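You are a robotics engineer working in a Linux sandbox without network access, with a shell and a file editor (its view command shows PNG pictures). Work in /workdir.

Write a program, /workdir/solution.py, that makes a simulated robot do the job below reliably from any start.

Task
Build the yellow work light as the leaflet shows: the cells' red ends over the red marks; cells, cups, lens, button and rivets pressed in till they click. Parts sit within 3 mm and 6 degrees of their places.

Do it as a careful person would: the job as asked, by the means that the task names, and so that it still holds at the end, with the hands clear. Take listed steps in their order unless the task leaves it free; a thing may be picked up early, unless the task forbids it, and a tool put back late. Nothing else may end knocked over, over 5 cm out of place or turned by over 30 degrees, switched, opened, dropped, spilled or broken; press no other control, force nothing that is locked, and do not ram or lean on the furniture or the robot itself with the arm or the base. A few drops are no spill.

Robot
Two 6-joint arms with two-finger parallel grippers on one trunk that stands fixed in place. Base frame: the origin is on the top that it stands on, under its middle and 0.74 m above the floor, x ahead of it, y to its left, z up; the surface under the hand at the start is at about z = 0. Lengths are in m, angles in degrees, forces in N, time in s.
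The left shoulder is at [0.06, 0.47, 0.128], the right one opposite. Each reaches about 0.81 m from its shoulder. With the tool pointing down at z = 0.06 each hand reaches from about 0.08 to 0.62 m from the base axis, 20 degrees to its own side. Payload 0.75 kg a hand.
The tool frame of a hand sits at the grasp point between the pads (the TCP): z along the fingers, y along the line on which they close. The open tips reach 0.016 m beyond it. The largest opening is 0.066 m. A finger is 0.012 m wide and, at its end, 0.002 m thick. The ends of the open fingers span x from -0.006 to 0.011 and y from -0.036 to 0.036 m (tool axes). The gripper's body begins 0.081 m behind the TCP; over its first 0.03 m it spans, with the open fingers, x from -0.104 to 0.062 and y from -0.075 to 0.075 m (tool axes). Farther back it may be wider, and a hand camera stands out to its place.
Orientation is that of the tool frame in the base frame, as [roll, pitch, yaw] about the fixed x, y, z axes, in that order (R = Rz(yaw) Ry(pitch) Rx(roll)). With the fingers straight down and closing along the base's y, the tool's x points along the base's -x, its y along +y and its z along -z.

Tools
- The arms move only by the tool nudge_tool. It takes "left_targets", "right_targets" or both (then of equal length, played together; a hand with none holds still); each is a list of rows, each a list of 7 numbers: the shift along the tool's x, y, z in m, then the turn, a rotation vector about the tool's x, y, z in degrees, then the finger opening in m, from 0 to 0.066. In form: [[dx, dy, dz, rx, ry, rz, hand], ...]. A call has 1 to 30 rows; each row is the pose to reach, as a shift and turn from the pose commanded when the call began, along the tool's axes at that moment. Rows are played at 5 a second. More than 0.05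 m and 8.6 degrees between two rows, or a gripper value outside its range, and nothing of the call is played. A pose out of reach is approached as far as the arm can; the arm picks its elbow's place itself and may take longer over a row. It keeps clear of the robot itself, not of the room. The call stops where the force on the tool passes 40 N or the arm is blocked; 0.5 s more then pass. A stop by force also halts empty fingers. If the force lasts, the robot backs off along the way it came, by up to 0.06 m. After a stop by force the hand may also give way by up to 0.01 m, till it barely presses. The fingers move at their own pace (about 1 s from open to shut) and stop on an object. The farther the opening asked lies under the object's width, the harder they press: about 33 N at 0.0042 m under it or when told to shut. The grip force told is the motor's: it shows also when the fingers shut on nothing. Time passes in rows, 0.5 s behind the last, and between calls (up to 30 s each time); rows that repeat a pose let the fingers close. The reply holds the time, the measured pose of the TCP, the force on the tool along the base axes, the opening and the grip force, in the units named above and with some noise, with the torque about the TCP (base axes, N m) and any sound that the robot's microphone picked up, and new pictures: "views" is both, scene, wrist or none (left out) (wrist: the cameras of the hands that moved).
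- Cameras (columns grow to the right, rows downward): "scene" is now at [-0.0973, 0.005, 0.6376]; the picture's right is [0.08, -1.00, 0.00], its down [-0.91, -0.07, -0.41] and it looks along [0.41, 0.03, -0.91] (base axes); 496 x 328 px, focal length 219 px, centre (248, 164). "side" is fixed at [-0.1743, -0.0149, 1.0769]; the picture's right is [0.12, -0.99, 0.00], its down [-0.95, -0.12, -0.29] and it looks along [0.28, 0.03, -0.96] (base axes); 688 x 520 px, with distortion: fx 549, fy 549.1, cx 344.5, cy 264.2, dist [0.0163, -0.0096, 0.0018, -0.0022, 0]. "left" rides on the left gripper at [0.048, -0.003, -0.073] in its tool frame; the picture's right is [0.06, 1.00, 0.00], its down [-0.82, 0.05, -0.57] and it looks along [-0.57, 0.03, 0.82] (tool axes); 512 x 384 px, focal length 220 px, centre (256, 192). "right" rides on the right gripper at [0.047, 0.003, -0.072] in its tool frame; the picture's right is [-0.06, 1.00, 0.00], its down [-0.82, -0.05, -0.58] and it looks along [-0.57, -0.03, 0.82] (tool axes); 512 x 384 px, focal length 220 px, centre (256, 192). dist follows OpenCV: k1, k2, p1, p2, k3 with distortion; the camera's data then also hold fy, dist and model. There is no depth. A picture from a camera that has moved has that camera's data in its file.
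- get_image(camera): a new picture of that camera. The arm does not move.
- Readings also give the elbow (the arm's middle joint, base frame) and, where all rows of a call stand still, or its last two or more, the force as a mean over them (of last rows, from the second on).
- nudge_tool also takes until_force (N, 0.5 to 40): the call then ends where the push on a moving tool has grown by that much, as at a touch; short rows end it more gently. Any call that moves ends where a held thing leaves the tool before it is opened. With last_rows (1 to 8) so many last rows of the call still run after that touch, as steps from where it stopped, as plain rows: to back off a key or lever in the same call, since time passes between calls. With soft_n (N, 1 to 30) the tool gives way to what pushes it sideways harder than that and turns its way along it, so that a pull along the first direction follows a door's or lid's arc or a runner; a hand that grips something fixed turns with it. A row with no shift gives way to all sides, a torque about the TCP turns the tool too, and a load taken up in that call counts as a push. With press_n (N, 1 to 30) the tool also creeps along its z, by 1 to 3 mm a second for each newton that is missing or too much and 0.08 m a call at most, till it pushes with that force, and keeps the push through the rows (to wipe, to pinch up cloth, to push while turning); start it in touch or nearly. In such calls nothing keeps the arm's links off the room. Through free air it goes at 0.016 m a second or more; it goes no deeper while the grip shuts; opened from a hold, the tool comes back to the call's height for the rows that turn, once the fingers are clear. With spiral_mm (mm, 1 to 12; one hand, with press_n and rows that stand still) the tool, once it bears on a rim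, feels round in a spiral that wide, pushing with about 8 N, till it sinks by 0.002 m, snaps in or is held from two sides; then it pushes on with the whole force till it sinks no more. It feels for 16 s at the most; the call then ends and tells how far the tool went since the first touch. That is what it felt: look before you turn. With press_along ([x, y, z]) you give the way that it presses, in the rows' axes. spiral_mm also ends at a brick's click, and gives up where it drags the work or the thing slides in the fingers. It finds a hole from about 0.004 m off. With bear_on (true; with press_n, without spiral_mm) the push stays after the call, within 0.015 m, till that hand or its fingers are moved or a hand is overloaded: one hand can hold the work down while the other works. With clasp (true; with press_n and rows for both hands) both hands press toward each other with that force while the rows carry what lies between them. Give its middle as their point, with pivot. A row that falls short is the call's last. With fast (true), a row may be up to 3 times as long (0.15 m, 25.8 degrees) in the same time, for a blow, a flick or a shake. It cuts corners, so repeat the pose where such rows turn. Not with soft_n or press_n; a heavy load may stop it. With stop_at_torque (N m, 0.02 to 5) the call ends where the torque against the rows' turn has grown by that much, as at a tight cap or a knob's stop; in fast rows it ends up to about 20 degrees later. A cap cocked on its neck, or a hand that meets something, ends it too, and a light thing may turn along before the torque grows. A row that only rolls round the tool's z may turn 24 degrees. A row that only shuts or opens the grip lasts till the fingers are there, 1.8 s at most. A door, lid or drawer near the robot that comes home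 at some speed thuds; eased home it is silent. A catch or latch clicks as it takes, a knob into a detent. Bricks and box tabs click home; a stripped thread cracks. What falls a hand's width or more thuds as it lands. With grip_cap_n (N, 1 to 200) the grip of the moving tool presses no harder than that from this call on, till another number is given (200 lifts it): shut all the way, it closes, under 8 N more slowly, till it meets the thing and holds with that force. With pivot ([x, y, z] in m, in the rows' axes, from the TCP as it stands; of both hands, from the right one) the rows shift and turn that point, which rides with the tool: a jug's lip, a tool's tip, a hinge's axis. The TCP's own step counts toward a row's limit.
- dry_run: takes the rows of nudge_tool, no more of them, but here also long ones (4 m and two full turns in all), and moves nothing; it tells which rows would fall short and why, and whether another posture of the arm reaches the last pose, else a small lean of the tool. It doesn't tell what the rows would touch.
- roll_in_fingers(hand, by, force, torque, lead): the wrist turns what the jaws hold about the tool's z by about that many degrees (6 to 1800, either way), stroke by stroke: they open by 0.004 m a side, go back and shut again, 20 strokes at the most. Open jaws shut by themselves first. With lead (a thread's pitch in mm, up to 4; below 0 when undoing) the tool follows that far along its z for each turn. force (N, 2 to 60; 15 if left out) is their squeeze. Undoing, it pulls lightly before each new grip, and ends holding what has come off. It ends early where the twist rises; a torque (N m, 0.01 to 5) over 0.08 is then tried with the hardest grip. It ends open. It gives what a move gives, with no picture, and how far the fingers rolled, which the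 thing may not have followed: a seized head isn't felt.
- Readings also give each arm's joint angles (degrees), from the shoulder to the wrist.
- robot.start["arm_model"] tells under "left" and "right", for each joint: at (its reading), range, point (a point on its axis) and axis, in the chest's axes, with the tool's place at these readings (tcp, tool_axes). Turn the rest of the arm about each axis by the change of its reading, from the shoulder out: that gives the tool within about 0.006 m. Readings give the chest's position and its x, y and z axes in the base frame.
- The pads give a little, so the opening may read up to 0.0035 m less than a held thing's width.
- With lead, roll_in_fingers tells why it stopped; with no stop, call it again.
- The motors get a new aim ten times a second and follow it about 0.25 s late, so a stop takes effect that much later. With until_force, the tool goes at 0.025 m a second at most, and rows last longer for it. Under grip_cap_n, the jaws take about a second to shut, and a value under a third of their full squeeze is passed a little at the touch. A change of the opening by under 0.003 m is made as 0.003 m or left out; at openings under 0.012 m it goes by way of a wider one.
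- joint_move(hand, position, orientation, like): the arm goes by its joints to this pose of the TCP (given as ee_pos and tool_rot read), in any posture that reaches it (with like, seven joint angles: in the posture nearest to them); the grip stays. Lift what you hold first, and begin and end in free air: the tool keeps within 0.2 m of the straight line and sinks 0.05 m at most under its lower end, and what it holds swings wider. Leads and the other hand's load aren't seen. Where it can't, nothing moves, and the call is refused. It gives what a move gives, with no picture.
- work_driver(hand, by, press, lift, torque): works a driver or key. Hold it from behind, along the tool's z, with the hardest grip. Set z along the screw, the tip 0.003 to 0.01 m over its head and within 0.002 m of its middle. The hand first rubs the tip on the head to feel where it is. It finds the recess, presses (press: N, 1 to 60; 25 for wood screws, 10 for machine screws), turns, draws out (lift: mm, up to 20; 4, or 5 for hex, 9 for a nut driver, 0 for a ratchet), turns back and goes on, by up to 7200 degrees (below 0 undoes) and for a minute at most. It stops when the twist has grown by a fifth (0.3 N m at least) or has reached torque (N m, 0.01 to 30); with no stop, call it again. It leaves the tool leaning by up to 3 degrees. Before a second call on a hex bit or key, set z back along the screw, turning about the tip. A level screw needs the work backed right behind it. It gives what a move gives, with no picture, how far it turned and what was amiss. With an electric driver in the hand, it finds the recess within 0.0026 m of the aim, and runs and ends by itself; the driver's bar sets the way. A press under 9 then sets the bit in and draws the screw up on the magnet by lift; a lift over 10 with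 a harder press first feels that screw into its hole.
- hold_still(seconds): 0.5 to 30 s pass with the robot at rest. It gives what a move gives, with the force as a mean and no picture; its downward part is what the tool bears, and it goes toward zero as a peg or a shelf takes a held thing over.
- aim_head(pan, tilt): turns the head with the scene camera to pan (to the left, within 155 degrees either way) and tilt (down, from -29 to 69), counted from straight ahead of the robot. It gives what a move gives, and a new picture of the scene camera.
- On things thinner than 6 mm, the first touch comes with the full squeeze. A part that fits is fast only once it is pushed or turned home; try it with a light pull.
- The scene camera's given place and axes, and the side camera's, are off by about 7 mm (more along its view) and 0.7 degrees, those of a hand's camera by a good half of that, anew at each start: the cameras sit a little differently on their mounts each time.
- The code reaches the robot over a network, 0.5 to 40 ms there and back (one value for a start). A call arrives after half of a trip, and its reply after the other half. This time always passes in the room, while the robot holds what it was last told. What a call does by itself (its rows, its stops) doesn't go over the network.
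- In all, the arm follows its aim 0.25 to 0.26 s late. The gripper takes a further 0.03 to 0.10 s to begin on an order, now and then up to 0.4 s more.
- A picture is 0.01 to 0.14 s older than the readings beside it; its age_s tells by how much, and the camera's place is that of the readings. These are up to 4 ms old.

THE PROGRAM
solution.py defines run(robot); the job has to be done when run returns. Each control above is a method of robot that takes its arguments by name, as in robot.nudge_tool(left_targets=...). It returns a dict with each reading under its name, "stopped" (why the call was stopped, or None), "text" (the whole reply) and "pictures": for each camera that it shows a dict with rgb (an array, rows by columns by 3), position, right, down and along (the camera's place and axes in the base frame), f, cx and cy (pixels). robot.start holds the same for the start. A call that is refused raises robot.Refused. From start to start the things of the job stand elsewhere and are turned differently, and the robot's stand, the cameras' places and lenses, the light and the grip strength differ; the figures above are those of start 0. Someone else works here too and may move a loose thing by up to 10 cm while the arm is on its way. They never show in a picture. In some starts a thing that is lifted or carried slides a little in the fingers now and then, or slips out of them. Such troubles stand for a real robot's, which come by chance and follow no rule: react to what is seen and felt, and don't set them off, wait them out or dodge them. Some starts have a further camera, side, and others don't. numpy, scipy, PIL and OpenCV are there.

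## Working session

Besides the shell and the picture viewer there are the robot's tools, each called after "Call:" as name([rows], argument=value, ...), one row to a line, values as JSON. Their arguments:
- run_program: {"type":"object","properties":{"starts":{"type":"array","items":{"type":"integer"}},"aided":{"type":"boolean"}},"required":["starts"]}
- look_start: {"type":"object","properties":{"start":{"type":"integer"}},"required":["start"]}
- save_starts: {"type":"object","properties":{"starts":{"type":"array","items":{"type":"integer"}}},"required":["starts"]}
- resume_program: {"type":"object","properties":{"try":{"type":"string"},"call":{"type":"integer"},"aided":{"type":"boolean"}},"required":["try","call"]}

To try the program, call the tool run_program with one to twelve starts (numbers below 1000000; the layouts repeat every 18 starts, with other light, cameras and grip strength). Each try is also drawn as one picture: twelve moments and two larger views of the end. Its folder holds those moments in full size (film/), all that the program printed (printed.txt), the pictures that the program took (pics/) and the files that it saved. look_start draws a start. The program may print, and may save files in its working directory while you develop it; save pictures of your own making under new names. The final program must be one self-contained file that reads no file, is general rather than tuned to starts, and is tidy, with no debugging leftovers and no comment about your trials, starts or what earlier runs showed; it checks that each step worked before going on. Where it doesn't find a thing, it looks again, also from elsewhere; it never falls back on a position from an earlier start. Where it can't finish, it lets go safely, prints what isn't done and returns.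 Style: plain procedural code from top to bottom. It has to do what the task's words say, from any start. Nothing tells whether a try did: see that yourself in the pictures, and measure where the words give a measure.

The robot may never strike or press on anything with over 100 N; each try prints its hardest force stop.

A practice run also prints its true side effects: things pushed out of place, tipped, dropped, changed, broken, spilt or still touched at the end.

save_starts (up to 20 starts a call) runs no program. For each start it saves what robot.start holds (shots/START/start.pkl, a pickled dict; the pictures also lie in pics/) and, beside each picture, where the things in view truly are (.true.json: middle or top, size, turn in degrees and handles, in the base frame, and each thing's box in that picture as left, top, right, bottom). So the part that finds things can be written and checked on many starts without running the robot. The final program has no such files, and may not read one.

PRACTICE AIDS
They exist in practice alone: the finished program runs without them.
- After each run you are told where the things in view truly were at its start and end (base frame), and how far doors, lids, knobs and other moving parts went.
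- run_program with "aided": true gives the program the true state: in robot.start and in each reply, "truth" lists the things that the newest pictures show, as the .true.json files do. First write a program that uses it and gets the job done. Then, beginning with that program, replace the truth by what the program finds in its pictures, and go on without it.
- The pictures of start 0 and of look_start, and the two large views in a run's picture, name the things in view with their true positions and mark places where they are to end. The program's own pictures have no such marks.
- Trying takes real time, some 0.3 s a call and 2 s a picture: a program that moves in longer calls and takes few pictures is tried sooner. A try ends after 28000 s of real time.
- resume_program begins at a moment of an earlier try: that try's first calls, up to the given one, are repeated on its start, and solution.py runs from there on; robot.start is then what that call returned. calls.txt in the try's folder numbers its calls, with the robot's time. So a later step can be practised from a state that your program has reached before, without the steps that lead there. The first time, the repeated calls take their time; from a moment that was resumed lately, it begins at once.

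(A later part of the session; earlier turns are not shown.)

View /workdir/v/a.png

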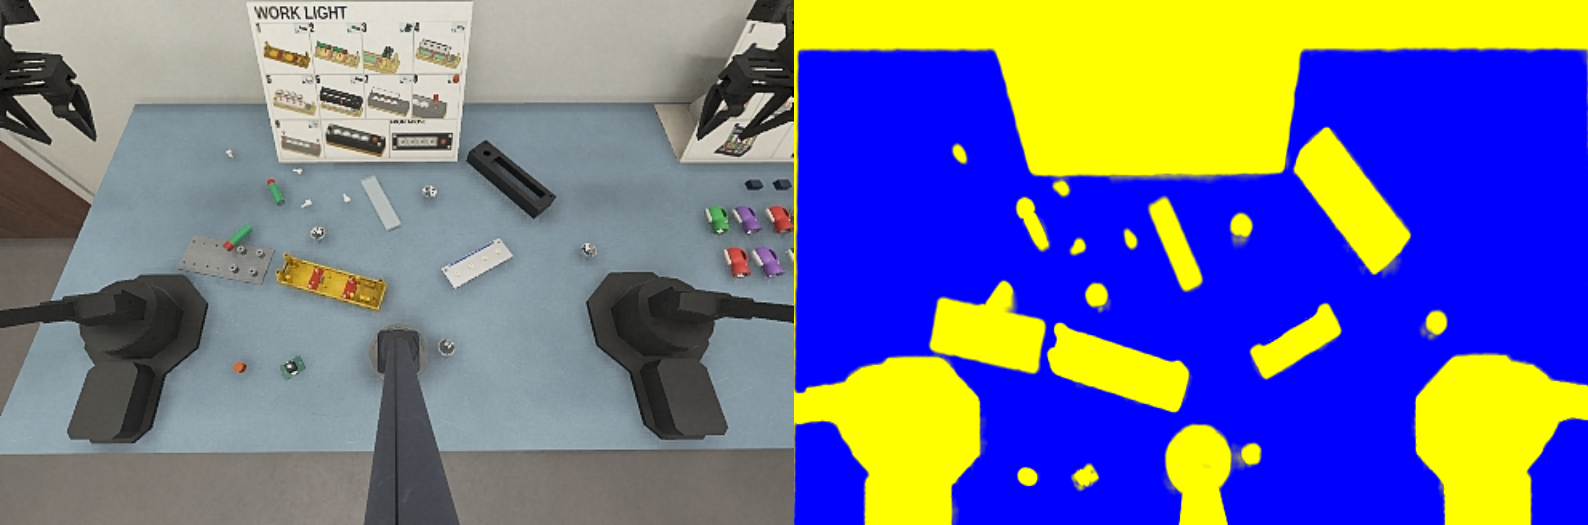

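```bash
cd /workdir; ls; wc -l src/*; cat tools/mk.sh; cat src/40_arms.py src/45_room.py src/47_moves.py
```

```text
exp
pics
runs
shots
solution.py
src
src_018
src_019
src_021
src_023
src_024
start0
tools
v
   66 src/10_geom.py
   75 src/20_shapes.py
   64 src/25_parts.py
   49 src/27_job.py
  228 src/30_vision.py
   45 src/35_fingers.py
  137 src/40_arms.py
   97 src/45_room.py
  171 src/47_moves.py
  195 src/50_survey.py
  320 src/60_look.py
  146 src/70_plan.py
  381 src/80_work.py
   16 src/90_run.py
 1990 total
#!/bin/bash
# mk.sh [stop step] [resume checkpoint]; mk.sh final
cd /workdir
if [ "$1" = final ]; then cat src/[0-9]*.py > solution.py; else
(cat src/[0-9]*.py tools/hooks.py; echo "_STOP, _RESUME = ${1:-99}, '$2'") > solution.py; fi
python3 -c "import ast;ast.parse(open('solution.py').read())" && wc -l solution.py


# ---------------------------------------------------------------------------------------------
# The arms
# ---------------------------------------------------------------------------------------------

SHOULDERS = {"left": np.array([60, 470, 128.1]), "right": np.array([60, -470, 128.1])}
UPPER_ARM, ELBOW_OFFSET, FOREARM, WRIST_TO_TCP = 300.0, 59.55, 300.0, 199.8
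LOWEST = np.array([-170, -98, 30, -170, 12, -172])
HIGHEST = np.array([170, 67, 174, 170, 123, 172])

# Friction holds a joint while its aim stays within SLACK of a point SAG beyond the joint's angle;
# the shoulder's share grows with the reach. A joint rests at the edge of that band after a RUN_UP.
# Under load it yields by GIVE degrees for each N m.
SLACK = np.array([0.14, 0.94, 0.37, 0.14, 0.15, 0.16])
SAG = np.array([0.0, -1.11, -0.44, 0.0, 0.0, 0.0])
RUN_UP = np.array([0.3, 0.7, 0.3, -0.6, -0.3, 0.5])
DOWNWARD = np.array([0, 1, 1, 0, -1, 0])
GIVE = 1 / np.array([3.0, 5.8, 6.0, 1.4, 1.4, 0.7])


def forward(hand, q):
    """The tool's pose for the angles of waist, shoulder, elbow, forearm, wrist and hand."""
    return (shift(*SHOULDERS[hand]) @ turn(z=q[0]) @ turn(y=q[1]) @ shift(ELBOW_OFFSET, 0, UPPER_ARM) @ turn(y=q[2])
            @ shift(z=FOREARM) @ turn(z=q[3]) @ turn(y=q[4]) @ turn(z=q[5]) @ shift(z=WRIST_TO_TCP))


def inverse(hand, pose):
    wrist = pose[:3, 3] - WRIST_TO_TCP * pose[:3, 2] - SHOULDERS[hand]
    upper, bend = np.hypot(UPPER_ARM, ELBOW_OFFSET), np.arctan2(ELBOW_OFFSET, UPPER_ARM)
    knee = np.arccos(np.clip((wrist @ wrist - upper ** 2 - FOREARM ** 2) / (2 * upper * FOREARM), -1, 1))
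    shoulder = (np.arctan2(np.hypot(*wrist[:2]), wrist[2]) - bend
                - np.arctan2(FOREARM * np.sin(knee), upper + FOREARM * np.cos(knee)))
    arm = np.array([heading(wrist), shoulder / RAD, (knee + bend) / RAD])
    rest = (turn(z=arm[0]) @ turn(y=arm[1] + arm[2])).T @ pose
    return np.r_[arm, heading(rest[:2, 2]), np.arccos(np.clip(rest[2, 2], -1, 1)) / RAD, heading(rest[2, :2] * (-1, 1))]


def joints_for(arm, pose):
    """The motors' angles that truly bring the tool to a pose."""
    return inverse(arm["hand"], pose) - arm["offsets"]


def lead(q, sides):
    """How far beyond these angles the aims must lie for joints that move to these sides to get there."""
    reach = UPPER_ARM * np.sin(q[1] * RAD) + ELBOW_OFFSET * np.cos(q[1] * RAD) + FOREARM * np.sin((q[1] + q[2]) * RAD)
    return (SAG + SLACK * sides) * (1, reach / 500, 1, 1, 1, 1)


def in_range(q, margin=0.0):
    return bool(np.all(q > LOWEST + margin) and np.all(q < HIGHEST - margin))


def suits(arm, pose, margin):
    """Whether an arm reaches a pose with some degrees to spare, without stretching past the mast."""
    wrist = apply(pose, (0, 0, -WRIST_TO_TCP))
    return in_range(joints_for(arm, pose), margin) and (wrist[0] > 60 or wrist[1] * np.sign(SHOULDERS[arm["hand"]][1]) > 40)


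def tool(arm):
    return forward(arm["hand"], arm["joints"] + arm["offsets"])


def read_pose(reply, hand):
    pose = shift(*np.array(reply[hand + "_ee_pos"]) * 1000)
    pose[:3, :3] = Rotation.from_euler("xyz", reply[hand + "_tool_rot"], degrees=True).as_matrix()
    return pose


def given_pose(picture):
    pose = shift(*np.array(picture["position"]) * 1000)
    pose[:3, :3] = Rotation.from_matrix(np.array([picture["right"], picture["down"], picture["along"]]).T).as_matrix()
    return pose


def call(job, control, **details):
    """Works one of the robot's controls and takes in its readings."""
    try:
        reply = getattr(job["robot"], control)(**details)
    except job["robot"].Refused as refusal:
        raise Trouble(refusal)
    take_readings(job, reply)
    return reply


def take_readings(job, reply):
    job["clicks"] += any(sound in str(reply.get("heard")) for sound in ("snap", "click"))
    for hand, arm in job["arms"].items():
        arm["joints"] = inverse(hand, read_pose(reply, hand))
        arm["posture"] = reply[hand + "_joint angles"]
        arm["elbow"] = np.array(reply[hand + "_elbow"]) * 1000
        arm["opening"] = reply[hand + "_opening"] * 1000
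        arm["force"] = np.array(reply.get(hand + "_mean force", reply[hand + "_force"]))


def rows_for(arm, aims):
    start = forward(arm["hand"], arm["aim"])
    steps = [step_between(start, forward(arm["hand"], aim)) for aim in aims]
    return {arm["hand"] + "_targets": [[*(step[:3] / 1000).tolist(), *step[3:].tolist(), arm["grip"] / 1000] for step in steps]}


def row_lengths(hand, way):
    """The steps along a way of joint angles, as shares of the longest row."""
    poses = [forward(hand, q) for q in way]
    steps = np.array([step_between(a, b) for a, b in zip(poses, poses[1:])])
    return np.maximum(np.linalg.norm(steps[:, :3], axis=1) / 44, np.linalg.norm(steps[:, 3:], axis=1) / 7.6)


def play(job, arm, aims, **options):
    """Sends the arm through aims for its joints, one to a row, till the last or till it is stopped."""
    way = [arm["aim"], *aims]
    aims = np.vstack([np.linspace(a, b, int(length / 1.08) + 2)[1:] for a, b, length in zip(way, aims, row_lengths(arm["hand"], way))])
    for part in np.array_split(aims, -(-len(aims) // 22)):
        reply = call(job, "nudge_tool", **rows_for(arm, part), **options)
        arm["aim"] = part[-1]
        if reply["stopped"]:
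            arm.update(aim=arm["joints"], adrift=True)
            break
    return reply


def reset_aim(job, arm):
    """Gives the motors a known aim, since all rows count from it."""
    pose = forward(arm["hand"], arm["joints"])
    arm.update(aim=arm["joints"], adrift=False)
    call(job, "joint_move", hand=arm["hand"], position=(pose[:3, 3] / 1000).tolist(), like=list(arm["posture"]),
         orientation=Rotation.from_matrix(pose[:3, :3]).as_euler("xyz", degrees=True).tolist())


def glide(hand, way, easing=0.4, pace=1.0):
    """Spaces rows along a way of joint angles, so that the arm starts and ends gently."""
    way = np.vstack([np.linspace(a, b, int(abs(b - a).max() / 4) + 2)[:-1] for a, b in zip(way, way[1:])] + [way[-1]])
    lengths = np.r_[0, np.cumsum(row_lengths(hand, way))]
    marks = [0.0]
    while len(marks) == 1 or marks[-1] < lengths[-1]:
        marks.append(marks[-1] + min(pace, 0.4 + marks[-1], easing * (lengths[-1] - marks[-1] + easing / 8)))
    return list(np.array([np.interp(marks[1:], lengths, joint) for joint in way.T]).T)


# ---------------------------------------------------------------------------------------------
# Keeping clear of things
# ---------------------------------------------------------------------------------------------

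FINGER = np.array([(x, y, 16.2 - depth) for depth in (0, 3, 6, 10, 14, 19, 25, 32, 40, 50, 62, 76)
                   for x in np.linspace(-1.5 - 0.36 * depth, 8.5 + 0.21 * depth, 3 + depth // 20)
                   for y in np.linspace(0.1 * depth, 1.6 + 0.42 * depth, 2 + depth // 30)])
BODY = np.array([(x, y, -81) for x in np.linspace(-104, 62, 11) for y in np.linspace(-75, 75, 10)]
                + [(x, y, -111) for x in (-104, -20, 62) for y in (-75, -25, 25, 75)]
                + [(x, y, z) for x, z in ((48, -72), (65, -60), (78, -79), (65, -100)) for y in (-24, -8, 8, 24)]
                + [(x, y, z) for x in (-45, 45) for y in (-45, 45) for z in (-160, -230)])

# The robot's mast and arm bases, and the next work place on the right.
MAST = shape([cone(0, 0, 0, 20, 55, 55, "black")] + [cone(-0.3 * z, 0, z, z + 30, 36, 36, "black") for z in range(0, 400, 30)], 50)
BASES = [shape([cone(x, y, 0, 25, 108, 108, "black"), cone(x, y, 25, 170, 60, 60, "black")], 50) for x, y, _ in SHOULDERS.values()]
NEXT_PLACE = shape([box(-200, 430, -400, 0, 0, 35, "mat"), box(430, 900, -400, 0, 0, 300, "white")], 500)
LEAFLET, LEAFLET_LEAN = shape([box(0, 100, -212, 212, 0, 300, "white")], 500), turn(y=28)
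WALL = shape([box(185, 300, -900, 900, 0, 900, "white")], 500)
ROUGH = 15


def hand_points(opening):
    return np.vstack([BODY] + [finger_points(FINGER, side, opening) for side in SIDES])


@cache
def skin(kind):
    """Points all over the space that a part takes up."""
    solid = SHAPES[kind]
    low, high = np.minimum(solid["low"], 0), solid["high"]
    points = np.stack(np.meshgrid(*(np.linspace(a, b, int((b - a) / 12) + 3) for a, b in zip(low, high))), -1).reshape(-1, 3)
    points = points[np.any((points == low) | (points == high), axis=1)]
    if not len(solid["boxes"]):
        points[:, :2] /= np.maximum(np.linalg.norm(points[:, :2], axis=1, keepdims=True) / high[0], 1)
    return points


def corners(solid, margin=0):
    low, high = solid["low"] - margin, solid["high"] + margin
    return np.array([(x, y, z) for x in (low[0], high[0]) for y in (low[1], high[1]) for z in (low[2], high[2])])


def right_edge(job):
    return min(job["leaflet"][1, 3] - 660, -565)


def obstacles(job, *left_out):
    """What is in the way: each shape, the pose that leads into its axes, and how far off it may be."""
    found = [(MAST, np.eye(4), 14), (NEXT_PLACE, shift(y=-right_edge(job)), 0)] + [(base, np.eye(4), 0) for base in BASES]
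    found += [(LEAFLET, inv(job["leaflet"] @ LEAFLET_LEAN), 8), (WALL, inv(job["leaflet"]), 8)]
    return found + [(shape_of(thing), inv(thing["pose"]), 0 if thing["sure"] else ROUGH) for thing in job["things"]
                    if not any(thing is other for other in left_out)]


def form_of(thing):
    """Off the table the lens shows its rounded rim too, and an upright rivet's flank lies in the shade."""
    if thing["kind"] == "lens" and thing["pose"][2, 3] > 12:
        return "raised lens"
    if thing["kind"] == "rivet" and thing["pose"][2, 2] > 0.7:
        return "upright rivet"
    return thing["kind"]


def shape_of(thing):
    return thing.get("shape") or SHAPES[form_of(thing)]


def distances(solid, points):
    """How far points lie outside a shape; below zero inside it."""
    x, y, z0, z1, r0, r1 = solid["cones"].T
    beside = np.hypot(points[:, :1] - x, points[:, 1:2] - y) - np.maximum(r0, r1)
    above = np.maximum(z0 - points[:, 2:], points[:, 2:] - z1)
    gaps = np.concatenate([np.dstack([beside, above, np.full_like(above, -99)]),
                           np.maximum(solid["boxes"][:, :3] - points[:, None], points[:, None] - solid["boxes"][:, 3:])], axis=1)
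    return (np.linalg.norm(np.maximum(gaps, 0), axis=2) + np.minimum(gaps.max(axis=2), 0)).min(axis=1)


def clearance(things, points, enough):
    """The least gap between the points and the obstacles, up to `enough`."""
    least = enough
    for solid, into, doubt in things:
        local, reach = apply(into, points), max(least, 0) + doubt
        near = np.all((local > solid["low"] - reach) & (local < solid["high"] + reach), axis=1)
        if near.any():
            least = min(least, distances(solid, local[near]).min() - doubt)
    return least


def ground_gaps(obstacle, points):
    """How far points lie from the ground that an obstacle takes up."""
    solid, into, _ = obstacle
    local = apply(into, points)
    if len(solid["cones"]) and not len(solid["boxes"]):
        return distances(solid, local.reshape(-1, 3)).reshape(points.shape[:-1])
    return np.linalg.norm(np.maximum(np.maximum(solid["low"] - local, local - solid["high"]), 0), axis=-1)


# ---------------------------------------------------------------------------------------------
# Moving the hands
# ---------------------------------------------------------------------------------------------

def raised(pose, height):
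    return shift(z=height) @ pose


def home(arm):
    return shift(290, 1.06 * SHOULDERS[arm["hand"]][1], 260) @ turn(y=180)


def moving_points(arm):
    points = hand_points(max(arm["opening"], arm["grip"]))
    return np.vstack([points, apply(arm["hold"], skin(arm["held"]["kind"]))]) if arm["held"] else points


def free_move(job, arm, aims):
    """Plays rows through free air."""
    reply = play(job, arm, aims)
    if reply["stopped"]:
        raise Trouble(reply["stopped"])
    arm["adrift"] |= bool(np.any(abs(arm["aim"] - arm["joints"] - lead(arm["joints"], 0)) > SLACK + 0.9))


def within_reach(arm, pose):
    """Draws a pose toward the shoulder as far as it takes to keep the elbow bent."""
    inward = unit((SHOULDERS[arm["hand"]] - apply(pose, (0, 0, -WRIST_TO_TCP))) * (1, 1, 0))
    for _ in range(30):
        if joints_for(arm, pose)[2] > LOWEST[2] + 1:
            break
        pose = shift(*3 * inward) @ pose
    return pose


def route(arm, start, goal, points, level, bow):
    """Poses across the table, swung about the shoulder and bowed aside, with the lowest point above `level`."""
    ends = [within_reach(arm, raised(pose, max(0, level - apply(pose, points)[:, 2].min()))) for pose in (start, goal)]
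    first, last = (joints_for(arm, pose) for pose in ends)
    lows = [apply(pose, points)[:, 2].min() for pose in ends]
    count = int(max((np.linalg.norm(goal[:3, 3] - start[:3, 3]) + np.linalg.norm(bow)) / 18, abs(last - first).max() / 10)) + 3
    poses = []
    for part in np.linspace(0, 1, count):
        pose = forward(arm["hand"], first + (last - first) * part + arm["offsets"])
        lift = np.interp(part, (0, 1), lows) - apply(pose, points)[:, 2].min()
        poses.append(within_reach(arm, shift(*np.multiply(bow, np.sin(np.pi * part)), lift) @ pose))
    return poses


def find_route(job, arm, start, goal, margin):
    """The lowest clear way to above the goal, as joint angles, or None."""
    points, around = moving_points(arm), []
    for solid, into, doubt in obstacles(job, arm["held"]):
        ends = min(clearance([(solid, into, doubt)], apply(raised(pose, 100), points), margin + 2) for pose in (start, goal))
        around.append((solid, into, doubt - (margin + 2 - ends)))
    bows = [(0, 0)] + [(size * np.cos(a), size * np.sin(a)) for size in (50, 110) for a in np.arange(4) * np.pi / 2]
    for bow in bows:
        for level in (16, 30, 45, 60, 75, 100, 150) if bow == (0, 0) else (75, 130):
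            poses = route(arm, start, raised(goal, 10), points, max(level, margin), bow)
            way = [joints_for(arm, pose) for pose in poses]
            if all(in_range(q, -2) for q in way) and abs(np.diff(way, axis=0)).max() < 40 and clearance(
                    around, np.vstack([apply(pose, points) for pose in poses[1:-1]]), margin) >= margin:
                return way
    return None


def travel(job, arm, goal, margin=14, easing=0.4):
    """Goes up, across, and straight down to the goal, if need be by way of the arm's home."""
    if arm["adrift"]:
        rise(job, arm, 15)
        reset_aim(job, arm)
    way = find_route(job, arm, tool(arm), goal, margin)
    if way is None:
        legs = [find_route(job, arm, *ends, margin) for ends in ((tool(arm), home(arm)), (home(arm), goal))]
        if None in legs:
            raise Trouble("no clear way")
        way = legs[0] + legs[1]
    across = [q + lead(q, -DOWNWARD) for q in way]
    top = forward(arm["hand"], way[-1] + arm["offsets"])[2, 3] - goal[2, 3]
    down = [q + lead(q, DOWNWARD) for q in plumb_line(arm, goal, top)[::-1]]
    arm.update(bias=np.zeros(6), sides=DOWNWARD)
    free_move(job, arm, glide(arm["hand"], [arm["aim"], across[0]], 0.8) + glide(arm["hand"], across, 0.7)
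              + glide(arm["hand"], across[-1:] + down, easing))
    check_hold(arm)


def plumb_line(arm, pose, height):
    """The joint angles along the way from a pose straight up."""
    return [joints_for(arm, within_reach(arm, raised(pose, z))) for z in np.linspace(0, height, int(height / 10) + 2)]


def aim_at(arm, q):
    """The aims that bring the joints to these angles, going on as they last came down."""
    return q + lead(q, arm["sides"]) + arm["bias"]


def run_up(job, arm, goal):
    """Backs every joint off and brings it slowly onto a pose in free air, learning how far short it stays."""
    end, above = plumb_line(arm, goal, 7)
    arm["sides"] = np.sign(end - above + RUN_UP / 5)
    run, aim = end - above + arm["sides"] * abs(RUN_UP), aim_at(arm, end)
    back = end - run + lead(end, -arm["sides"]) + arm["bias"]
    free_move(job, arm, [back] * 2 + [aim - run * part for part in (1, 0.72, 0.46, 0.25, 0.1, 0.02, 0)])
    arm["bias"] = np.clip(arm["bias"] + 0.7 * (end - arm["joints"]), -1.5, 1.5)


def align(job, arm, goal, point, tolerance):
    """Comes onto a pose again and again, till a point of the tool is right over its place."""
    for attempt in range(6):
        miss = apply(tool(arm), point) - apply(goal, point)
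        twist = np.linalg.norm(step_between(goal, tool(arm))[3:])
        if max(np.linalg.norm(miss[:2]), abs(miss[2]) / 4, twist * 1.4) < tolerance + 0.08 * attempt ** 2:
            return
        run_up(job, arm, goal)
    raise Trouble("the arm does not come onto its pose")


def height_over(arm, goal):
    return tool(arm)[2, 3] - goal[2, 3]


def sink(job, arm, goal):
    """Goes straight down to the goal in short steps, for as long as the tool follows."""
    lag, clicks = 0.0, job["clicks"]
    while height_over(arm, goal) > 0.8:
        before = height_over(arm, goal)
        level = max(before - 6, 0) - lag
        start, end = arm["aim"], aim_at(arm, joints_for(arm, within_reach(arm, raised(goal, level))))
        reply = play(job, arm, [start + (end - start) * part for part in (0.4, 0.72, 0.92, 1)])
        lag = np.clip(0.7 * (height_over(arm, goal) - level), -1, 1.5)
        if reply["stopped"] or job["clicks"] > clicks or before - height_over(arm, goal) < 0.8:
            break


def ease_off(job, arm):
    """Takes the push off what the tool bears on."""
    play(job, arm, [(arm["aim"] + aim_at(arm, arm["joints"])) / 2, arm["joints"] + lead(arm["joints"], 0)])


def rise(job, arm, height):
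    """Goes straight up from where the tool is, each joint first taking up its slack."""
    line = plumb_line(arm, tool(arm), max(height, 5))
    line = [q + lead(q, np.clip((line[1] - line[0]) / 0.2, -1, 1)) for q in line]
    free_move(job, arm, line[:1] + glide(arm["hand"], line, 0.8, 0.5))


def set_grip(job, arm, opening):
    arm["grip"] = float(np.clip(opening, 0, 66))
    play(job, arm, [arm["aim"]] * 2)


def holding(arm):
    return abs(arm["opening"] + 1.5 - arm["width"]) < 4.5


def check_hold(arm):
    if arm["held"] and not holding(arm):
        raise Trouble("the %s is not in the fingers" % arm["held"]["kind"])


def park(job, arm):
    if np.linalg.norm(tool(arm)[:3, 3] - home(arm)[:3, 3]) > 40:
        travel(job, arm, home(arm), easing=0.8)


def clear_hands(job):
    for arm in job["arms"].values():
        park(job, arm)
    return True
```

```bash
cd /workdir; cat src/50_survey.py; cat exp/z103.py
```

```text
# ---------------------------------------------------------------------------------------------
# Searching the whole table
# ---------------------------------------------------------------------------------------------

GLANCES = ((0, 66), (20, 60), (-20, 60), (45, 62), (-45, 62), (0, 52))
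CELL, MAP_HEIGHT = 2.0, 8.0
MAP = np.stack(np.meshgrid(np.arange(-90, 690, CELL), np.arange(-640, 660, CELL), [MAP_HEIGHT], indexing="ij"), -1)[:, :, 0]

# What to look for, from large to small: length, width, the height at which it shows, and the
# least match that counts.
FOOTPRINTS = {
    "back": (210, 60, 10, 0.4), "front": (214, 70, 17, 0.35), "stand": (180, 80, 6, 0.4), "strip": (144, 48, 8, 0.4),
    "lens": (142, 37, 8, 0.3), "cell": (65, 18, 9, 0.3), "button": (17, 17, 9, 0.2), "switch": (36, 36, 6, 0.15),
    "cup": (31, 31, 11, 0.2), "rivet": (13, 13, 6, 0.12),
}


def hide(view, points):
    """Leaves out of a picture what lies within the outline of these points."""
    local = apply(inv(view["pose"]), points)
    if local[:, 2].min() > 20:
        cv2.fillConvexPoly(view["open"], cv2.convexHull(np.int32(np.clip(project(view, local), -5000, 5000))), 0)


def table_maps(view):
    """The table as seen from straight above: where it is in sight, and how much each spot looks like each thing."""
    local = apply(inv(view["pose"]), MAP)
    pixels = project(view, local)
    sight = np.float32((local[..., 2] > 50) & (local[..., 2] < 5.5 * view["f"]) & (sample(view["open"], pixels) > 0.99))
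    features = sample(view["features"], pixels)
    for spread in (0.09, 0.05):
        mat = sight * np.exp(-((features / np.float32([4 * spread, spread, spread])) ** 2).sum(axis=2))
        features -= cv2.blur(features * mat[..., None], (51, 51)) / (cv2.blur(mat, (51, 51))[..., None] + 0.01)
    bright, warm, green = features.transpose(2, 0, 1)
    coloured = np.maximum(ramp(warm, 0.35, 0.6), ramp(abs(green), 0.08, 0.18))
    other = np.maximum(np.maximum(ramp(warm, 0.025, 0.09), ramp(abs(bright - 0.05), 0.15, 0.4)), coloured)
    plain = other * (1 - coloured)
    square = np.ones((11, 11))
    seen = np.zeros_like(sight)
    bare = cv2.findNonZero(cv2.morphologyEx(np.uint8(sight * (other < 0.5)), cv2.MORPH_OPEN, square))
    if bare is not None:
        cv2.fillConvexPoly(seen, cv2.convexHull(bare), 1)
    seen = cv2.erode(seen, np.ones((5, 5))) * sight
    maps = {
        "leaflet": other * sight, "mat": (1 - other) * sight,
        "back": ramp(warm, 0.4, 0.7),
        "front": ramp(-bright, 0.35, 0.6),
        "stand": plain * ramp(-bright, -0.2, -0.05) * ramp(bright, -0.7, -0.5),
        "strip": plain * ramp(bright + warm, -0.1, 0.7),
        "lens": plain * ramp(bright, -0.1, 0.02),
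        "cell": np.maximum(ramp(green, 0.08, 0.2) * ramp(bright, -0.7, -0.5), ramp(warm, 0.4, 0.7) * ramp(-green, 0.05, 0.15)),
        "button": ramp(warm, 0.35, 1.0),
        "switch": np.maximum(ramp(green, 0.05, 0.15), ramp(-bright, 0.3, 0.6)),
        "cup": plain * ramp(cv2.morphologyEx(bright, cv2.MORPH_GRADIENT, square), 0.1, 0.5),
        "rivet": (1 - coloured) * ramp(warm, 0.0, 0.08) * ramp(cv2.morphologyEx(bright, cv2.MORPH_TOPHAT, square), 0.03, 0.3) * ramp(bright, -0.05, 0.15),
    }
    return seen, {kind: np.float32(image) for kind, image in maps.items()}


def patch(along, across, length, width):
    """Which spots lie on a footprint: a round one if it is as long as wide."""
    if length == width:
        return np.float32(np.hypot(along, across) <= length / 2)
    return np.float32((abs(along) <= length / 2) & (abs(across) <= width / 2))


def best_match(images, kernels):
    """The best place on the map for one kernel to each image; the kernels are keyed by their heading."""
    best = (-np.inf, None, None)
    for yaw, pair in kernels.items():
        scores = sum(cv2.filter2D(image, -1, kernel, borderType=cv2.BORDER_CONSTANT) for image, kernel in zip(images, pair))
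        if scores.max() > best[0]:
            best = (scores.max(), MAP.reshape(-1, 3)[scores.argmax()], yaw)
    return best


def kernel_axes(size, yaw):
    x, y = np.meshgrid(*[np.arange(-(size // 4), size // 4 + 1) * CELL] * 2, indexing="ij")
    return x * np.cos(yaw * RAD) + y * np.sin(yaw * RAD), y * np.cos(yaw * RAD) - x * np.sin(yaw * RAD)


def on_level(view, point, height):
    """The point of that height which the camera sees in line with this one."""
    eye = view["pose"][:3, 3]
    return eye + (point - eye) * (height - eye[2]) / (point[2] - eye[2])


def find_leaflet(view):
    """The middle of the leaflet's foot, with x pointing away from the robot."""
    _, maps = table_maps(view)
    kernels = {}
    for yaw in np.arange(-15, 15.1, 1.5):
        along, across = kernel_axes(500, yaw)
        sheet, before = patch(along - 6, across, 12, 420), patch(along + 6, across, 12, 420)
        beside = patch(along - 6, abs(across) - 226, 12, 26)
        kernels[yaw] = (sheet / sheet.sum(), 0.7 * before / before.sum() + 0.3 * beside / beside.sum())
    score, point, yaw = best_match((maps["leaflet"], maps["mat"]), kernels)
    return flat(*on_level(view, point, 0)[:2], yaw) if score > 1.35 else None


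def find_things(seen, maps, view, wanted, refuted=(), stands=()):
    """The kinds and rough places of up to so many things of each kind, except where they proved not to be."""
    free, stand, found = seen.copy(), np.zeros_like(seen), []
    for known in stands:
        stand = patch(*apply(inv(known["pose"]), MAP).transpose(2, 0, 1)[:2], 192, 92)
    for kind, point in refuted:
        maps[kind] *= np.linalg.norm(MAP[..., :2] - point, axis=2) > 22
    for kind, (length, width, height, least) in FOOTPRINTS.items():
        kernels = {}
        for yaw in range(0, 180, 6) if length > width else (0,):
            along, across = kernel_axes(length + 40, yaw)
            inside = patch(along, across, length, width)
            ring = patch(along, across, length + 20, width + 20) - patch(along, across, length + 4, width + 4)
            kernels[yaw] = (inside / inside.sum(), -0.7 * ring / ring.sum())
        for _ in range(wanted.get(kind, 0)):
            usable = free if kind in ("cell", "button", "switch", "rivet") else free * (1 - stand)
            score, point, yaw = best_match((maps[kind] * usable, np.maximum(maps[kind] * usable, 0.4 * (1 - seen))), kernels)
            if score < least:
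                break
            found.append({"kind": kind, "pose": flat(*on_level(view, point, height)[:2], yaw) @ lying(kind), "sure": False})
            along, across, _ = apply(inv(flat(*point[:2], yaw)), MAP).transpose(2, 0, 1)
            cover = patch(along, across, length + 12, width + 12)
            if kind in ("back", "front"):
                beyond = patch(along, across, length + 70, width + 12) * cv2.dilate(np.float32(maps[kind] > 0.5), np.ones((5, 5)))
                cover = np.maximum(cover, beyond)
            stand, free = (cover, free) if kind == "stand" else (stand, free * (1 - cover))
    return found


def cube(middle, *half):
    return middle + np.array([(i, j, k) for i in SIDES for j in SIDES for k in SIDES]) * half


def hide_room(job, view):
    """Leaves out of a picture the leaflet, the wall and the robot."""
    hide(view, apply(job["leaflet"], [(x, 214 * side, z) for x, z in ((-3, 0), (150, 270), (195, 0)) for side in SIDES]))
    for y in range(-750, 750, 150):
        hide(view, apply(job["leaflet"], cube((290, y + 75, 0), 105, 76, 0)))
    hide(view, np.vstack([cube((0, 0, 5), 55, 55, 5), cube((-150, 0, 400), 25, 25, 1)]))
    for hand, arm in job["arms"].items():
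        shoulder, wrist, a = SHOULDERS[hand], apply(tool(arm), (0, 0, -WRIST_TO_TCP)), np.arange(0, 360, 30) * RAD
        foot = [np.c_[shoulder[0] + 108 * np.cos(a), shoulder[1] + 108 * np.sin(a), z + 0 * a] for z in (0, 20)]
        hide(view, np.vstack(foot + [cube(shoulder, 35), cube(shoulder - (120, 0, 90), 45)]))
        hide(view, np.vstack([cube(shoulder, 30), cube(arm["elbow"], 30)]))
        hide(view, np.vstack([cube(wrist, 40), cube(arm["elbow"], 40)]))
        hide(view, apply(tool(arm), cube((-20, 0, -90), 85, 80, 110)))


def take_stock(job, view):
    """Takes from a picture anew all the things that have not been made sure of."""
    hide_room(job, view)
    for thing in job["things"]:
        if thing["sure"] and thing["kind"] != "stand":
            hide(view, apply(thing["pose"], corners(shape_of(thing), 8)))
    seen, maps = table_maps(view)
    seen *= MAP[..., 1] > right_edge(job)
    job["things"] = [thing for thing in job["things"] if thing["sure"]
                     or not seen.flat[np.linalg.norm(MAP - thing["pose"][:3, 3], axis=2).argmin()]]
    wanted = {kind: count - len(things_of(job, kind)) for kind, count in job["left"].items()}
    job["things"] += find_things(seen, maps, view, wanted, job["refuted"], things_of(job, "stand"))


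def things_of(job, kind):
    return [thing for thing in job["things"] if thing["kind"] == kind]


def scene_view(job, pan, tilt):
    picture = call(job, "aim_head", pan=pan, tilt=tilt)["pictures"]["scene"]
    return make_view(picture, shift(*job["bias"]) @ given_pose(picture))


def glimpse(job, kind, otherwise):
    """The rough pose at which the head's camera sees a thing of this kind, if it sees one."""
    clear_hands(job)
    view = scene_view(job, *GLANCES[0])
    hide_room(job, view)
    found = find_things(*table_maps(view), view, {kind: 1})
    return found[0]["pose"] if found else otherwise


def survey(job, kind):
    """Looks the table over with the head's camera, turning it till a thing of this kind is known."""
    clear_hands(job)
    for pan, tilt in GLANCES:
        view = scene_view(job, pan, tilt)
        if not job["leaflet seen"]:
            leaflet = find_leaflet(view)
            if leaflet is None:
                continue
            job["leaflet"], job["leaflet seen"] = leaflet, True
        take_stock(job, view)
        if things_of(job, kind):
            return
import sys,json
__name__='x'
exec(open('/workdir/tools/snap.py').read())
def sv(f):
    j=json.load(open(f[:-4]+'.json')); j['rgb']=cv2.imread(f)[:,:,::-1]
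    if 'f' not in j: print(j.keys())
    return make_view(j,given_pose(j))
if len(sys.argv)==1:
    f=sorted(glob.glob('/workdir/runs/024_start103/pics/*scene.png'))[1]; v=sv(f); seen,maps=table_maps(v)
    a=cv2.resize(cv2.imread(f),None,fx=1.6,fy=1.6); b=np.uint8(np.dstack([maps['mat'],maps['leaflet'],maps['leaflet']])[::-1,::-1]*255)
    mont([a,cv2.resize(b,(794,525))],'/workdir/v/a.png',2)
```

```bash
cd /workdir; cat src/70_plan.py src/90_run.py src/27_job.py
```

```text
# ---------------------------------------------------------------------------------------------
# Choosing grips and places
# ---------------------------------------------------------------------------------------------

# A part that cannot be taken to its seat at a lower cost is first laid down elsewhere.
DEAREST = 18


def grasps(kind):
    """The tool's poses in a part's axes that grip it, each with its cost and the part's width there."""
    grip, leans = GRIPS[kind], (0, 10, -10, 20, -20, 30, -30) + (39, -39, 45) * (kind == "rivet")
    ways = [(0, grip["width"], np.eye(4), 0)]
    if kind == "cell":
        ways += [(DEAREST, grip["width"], np.eye(4), 12 * side) for side in SIDES]
    if kind == "rivet":
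        ways += [(4.8, grip["width"], np.eye(4), 12 * side) for side in SIDES] + [(DEAREST, 23, shift(7) @ turn(z=90), 0)]
    for (cost, width, way, roll), lean, along, spin in product(ways, leans, grip["alongs"], range(0, 360, grip["spin"])):
        sine, depth = np.sin(lean * RAD), grip["contact"] - grip["low"] - abs(roll) * (width + 10) / 160
        tip = shift(along + depth * sine, 0, grip["contact"]) @ turn(x=roll) @ shift(z=5 * abs(sine) - depth)
        yield (cost + abs(lean) / 8 + abs(along - grip["alongs"][0]) / 15, width,
               inv(lying(kind)) @ way @ turn(z=spin) @ tip @ turn(y=180 - lean) @ inv(TIP))


def pose_cost(arm, pose, opening, around, headroom, overlap=1):
    """How ill a pose suits an arm: infinite if it is out of reach, or the fingers overlap something by more than allowed."""
    if not suits(arm, pose, 4) or not suits(arm, raised(pose, headroom), 1):
        return np.inf
    q, points = joints_for(arm, pose), apply(pose, hand_points(opening))
    body = min(clearance(around, points[:len(BODY)], 7), points[:len(BODY), 2].min() - 3)
    gap = clearance(around, points[len(BODY):], body) if body > -1 else -np.inf
    repeats = sum(np.linalg.norm((pose - tried)[:3] * (50, 50, 50, 1)) < 25 for tried in arm["tried"])
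    awkward = max(0, 48 - q[2]) / 8 + max(0, 30 - q[4]) / 8 + abs(q[5]) / 200
    return (7 - gap) ** 2 / 5 + 10 * (gap < -1) + awkward + 1.5 * repeats if gap > -overlap else np.inf


def admitted(job, arm, pose, opening):
    """Whether the robot, which keeps clear of itself, lets a hand come to a pose beside its own arm's base."""
    inward = (SHOULDERS[arm["hand"]] - pose[:3, 3]) * (1, 1, 0)
    rows = rows_for(dict(arm, grip=opening), [joints_for(arm, shift(*3 * unit(inward)) @ pose)])
    return np.linalg.norm(inward) > 220 or "no clear posture" not in job["robot"].dry_run(**rows)["text"]


def plan(job, thing, pose, targets, limit=np.inf):
    """The best arm, grasp, opening and target for bringing a part from a pose to one of the targets, or None."""
    around, best = obstacles(job, thing), None
    for arm in (arm for arm in job["arms"].values() if arm["known"]):
        for cost, width, grasp in grasps(thing["kind"]):
            if cost >= limit:
                continue
            extra, opening = min((pose_cost(arm, pose @ grasp, width + room, around, 70, 5) + (11 - room) / 4, min(width + room, 66))
                                 for room in (11, 6, 4))
            for target in targets if cost + extra < limit and admitted(job, arm, pose @ grasp, opening) else ():
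                camera = apply(target @ grasp, (60, 0, 0)) - job["back"]["pose"][:3, 3]
                total = cost + extra + min(np.linalg.norm(camera[:2]), 160) / 80 + 5 * ((target @ grasp)[2, 0] < -0.6)
                total += pose_cost(arm, target @ grasp, width + 6, around, 45) if total < limit else 0
                if total < limit:
                    limit = total
                    best = {"cost": total, "arm": arm, "grasp": grasp, "width": width, "opening": opening, "target": target}
    return best


def seats(job, kind, seat):
    """The equal poses at which the fingers can leave a part in its seat."""
    above = job["back"]["pose"] @ raised(seat, FITS[kind]["release"])
    return [above @ turn(z=spin) for spin in range(0, 360, FITS[kind]["spin"])]


def spines(places, length):
    """Points along the middle of a footprint, for rows of x, y and heading."""
    along = np.linspace(-length / 2, length / 2, int(length / 25) + 2)
    x, y, yaw = places.T[..., None]
    return np.dstack([x + along * np.cos(yaw * RAD), y + along * np.sin(yaw * RAD), 4 + 0 * x * along])


def from_shoulder(hand, points):
    return np.linalg.norm(points[..., :2] - SHOULDERS[hand][:2], axis=-1)


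def grid(xs, ys, yaws):
    return np.stack(np.meshgrid(xs, ys, yaws), axis=-1).reshape(-1, 3).astype(float)


def choose_site(job):
    """Where to build the light so that the fewest parts have to be handled twice, and what lies in the way there."""
    back = job["back"]
    places = np.vstack([np.r_[back["pose"][:2, 3], heading(back["pose"][:, 0])],
                        grid(range(154, 400, 12), range(-156, 157, 12), range(0, 180, 15))])
    middle, ends = spines(places, 170), spines(places, 192)[:, (0, -1)]
    far = {hand: from_shoulder(hand, ends).max(axis=1) for hand in SHOULDERS}
    cost = 1.2 * (np.arange(len(places)) > 0) + np.maximum(np.minimum(*far.values()) - 480, 0) / 100
    cost += 100 * (np.maximum(*far.values()) > 690) + 100 * (np.minimum(*far.values()) > 560)
    cost[1:] += 100 * (from_shoulder(nearer_arm(job, back)["hand"], places[1:]) > 545)
    fixed = obstacles(job, *job["things"])
    for obstacle, room in zip(fixed, (110, 60, 80, 80, 75, 60)):
        cost += np.maximum(room - ground_gaps(obstacle, middle).min(axis=1), 0) / 5
    gaps = []
    for thing in (thing for thing in job["things"] if thing is not back):
        gap = ground_gaps((shape_of(thing), inv(thing["pose"]), 0), middle).min(axis=1) - 30
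        gap[0] = 99
        gaps.append((thing, gap))
        cost += (100 if thing["kind"] == "stand" else 1.1) * (gap < 14) + 0.3 * ramp(-gap, -30, -14)
        if thing["kind"] != "stand":
            cost += np.min([np.maximum(ramp(far[hand], 552, 580), ramp(from_shoulder(hand, thing["pose"][:3, 3]), 560, 600))
                            for hand in SHOULDERS], axis=0)
    best = cost.argmin()
    return flat(*places[best]), sorted(((gap[best], thing) for thing, gap in gaps if gap[best] < 40), key=lambda pair: pair[0])


def free_spots(job, thing, site):
    """Poses on the bare table, clear of the site, that suit a part which is to go there."""
    kind = thing["kind"]
    length, width = FOOTPRINTS[kind][:2]
    places = grid(range(110, 440, 20), range(-400, 401, 20), (0,) if kind in ROUND else range(0, 360, 30))
    middle = spines(places, length - width)
    around = obstacles(job, thing) + [(SHAPES["back"], inv(site), 10)]
    gap = np.min([ground_gaps(obstacle, middle).min(axis=1) - obstacle[2] for obstacle in around], axis=0) - width / 2
    near = min(SHOULDERS, key=lambda hand: from_shoulder(hand, site[:3, 3]))
    serving = [hand for hand in SHOULDERS if hand == near or from_shoulder(hand, spines(np.array(
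        [np.r_[site[:2, 3], heading(site[:, 0])]]), 192)).max() < 560]
    reach = np.min([from_shoulder(hand, places) for hand in serving], axis=0)
    fetch = from_shoulder(nearer_arm(job, thing)["hand"], places)
    cost = (np.maximum(50 - gap, 0) / 10 + np.maximum(abs(reach - 400) - 90, 0) / 15 + np.maximum(fetch - 520, 0) / 15
            + np.linalg.norm(places[:, :2] - footing(thing)[:2, 3], axis=1) / 150)
    while True:
        best = np.where(gap > 12, cost, np.inf).argmin()
        if gap[best] <= 12:
            return
        here = np.linalg.norm(places[:, :2] - places[best, :2], axis=1)
        yield [flat(*place) @ lying(kind) for place in places[(here < 1) & (gap > max(12, min(gap[best], 50) - 10))]]
        gap[here < 45] = 0


def plan_aside(job, thing, site, then=None):
    """A plan for laying a part on a free spot, from which it can go to one of the poses `then`, or None."""
    for spots in islice(free_spots(job, thing, site), 10):
        if then:
            onward = [(choice["cost"], spot) for spot in spots if (choice := plan(job, thing, spot, then, DEAREST - 2))]
            spots = [spot for cost, spot in onward if cost < min(cost for cost, _ in onward) + 1.5]
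        elif thing["kind"] not in ROUND:
            spots = sorted(spots, key=lambda spot: np.linalg.norm(step_between(thing["pose"], spot)[3:]))[:5]
        spots = [spot @ turn(z=spin) for spot in spots for spin in (range(0, 360, 45) if thing["kind"] in ROUND else (0,))]
        if spots and (choice := plan(job, thing, thing["pose"], spots)):
            return choice
    return None


def build(job, steps):
    """Works through the leaflet's steps, and gives those that are left."""
    while steps and persist(job, 14, fit_part, *steps[0]):
        steps = steps[1:]
    return steps


def run(robot):
    job = new_job(robot)
    ready = all(persist(job, tries, step) for tries, step in ((4, find_back), (2, correct_head), (16, prepare_site), (3, ready_arms)))
    left = build(job, STEPS) if ready else STEPS
    job["light lost"] = False
    persist(job, 3, clear_hands)
    print("Not done: " + ", ".join(kind for kind, _ in left) if left else "The work light is built.")


# How each part is gripped as it lies: its width, the height at which the pads bear, the height of
# the fingertips, the places along it, and the step between the ways round.
GRIPS = {kind: dict(zip(("width", "contact", "low", "alongs", "spin"), grip)) for kind, grip in {
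    "back": (56, 10, 4, (0, -20, 20, -40, 40), 180),
    "cell": (18, 9, 3, (0, -6, 6, -12, 12), 180),
    "switch": (16, 14, 9, (0,), 90),
    "strip": (48, 8, 2, (0, -18, 18, -36, 36), 180),
    "cup": (30, 13, 7.5, (0,), 15),
    "front": (56, 27, 19, (0, -20, 20, -40, 40), 180),
    "lens": (36, 8.5, 5.8, (-38, -26, -12, 0, 20), 180),
    "button": (16, 14, 10.5, (0,), 15),
    "rivet": (12.2, 6.1, 1.8, (0,), 180),
}.items()}

# How each part goes in. The heights over its seat: where it first meets its guides, where it is
# surely between them, where it may be let go, and down to which the fingers take it. Then the
# step between equal ways round, and whether it clicks.
FITS = {kind: dict(zip(("entry", "guided", "snug", "release", "spin", "clicks"), fit)) for kind, fit in {
    "cell": (14.3, 9, 1.5, 0, 360, True),
    "switch": (3.7, 1.8, 1.8, 0, 180, False),
    "strip": (6.5, 2, 2, 0, 360, False),
    "cup": (3.5, 2, 2, 0, 15, True),
    "front": (30.6, 2.5, 2.5, 0, 360, False),
    "lens": (3, 2, 2, 0, 180, True),
    "button": (8, 5, 5, 0, 15, True),
    "rivet": (14, 8, 8, 4, 15, True),
}.items()}

# The leaflet's steps, with each part's seat in the axes of the light's back.
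STEPS = ([("cell", shift(x, 0, 13) @ turn(y=90)) for x in (-59, 14)]
         + [("switch", shift(74, 0, 21.8)), ("strip", shift(-17, 0, 18.7))]
         + [("cup", shift(x - 17, 0, 27.5)) for x in LAMPS]
         + [("front", shift(0, 0, 13.7)), ("lens", shift(-17, 0, 44.7)), ("button", shift(74, 0, 40))]
         + [("rivet", shift(x, y, 33.7)) for x, y in CORNERS])


class Trouble(Exception):
    """A step did not go as it should."""


def lying(kind):
    """A part's pose as it lies on the table, from level axes under the place where it is gripped."""
    return {"cell": shift(z=9) @ turn(y=90), "rivet": shift(18.5, 0, 6.1) @ turn(y=-90)}.get(kind, np.eye(4))


def footing(thing):
    return thing["pose"] @ inv(lying(thing["kind"]))
```

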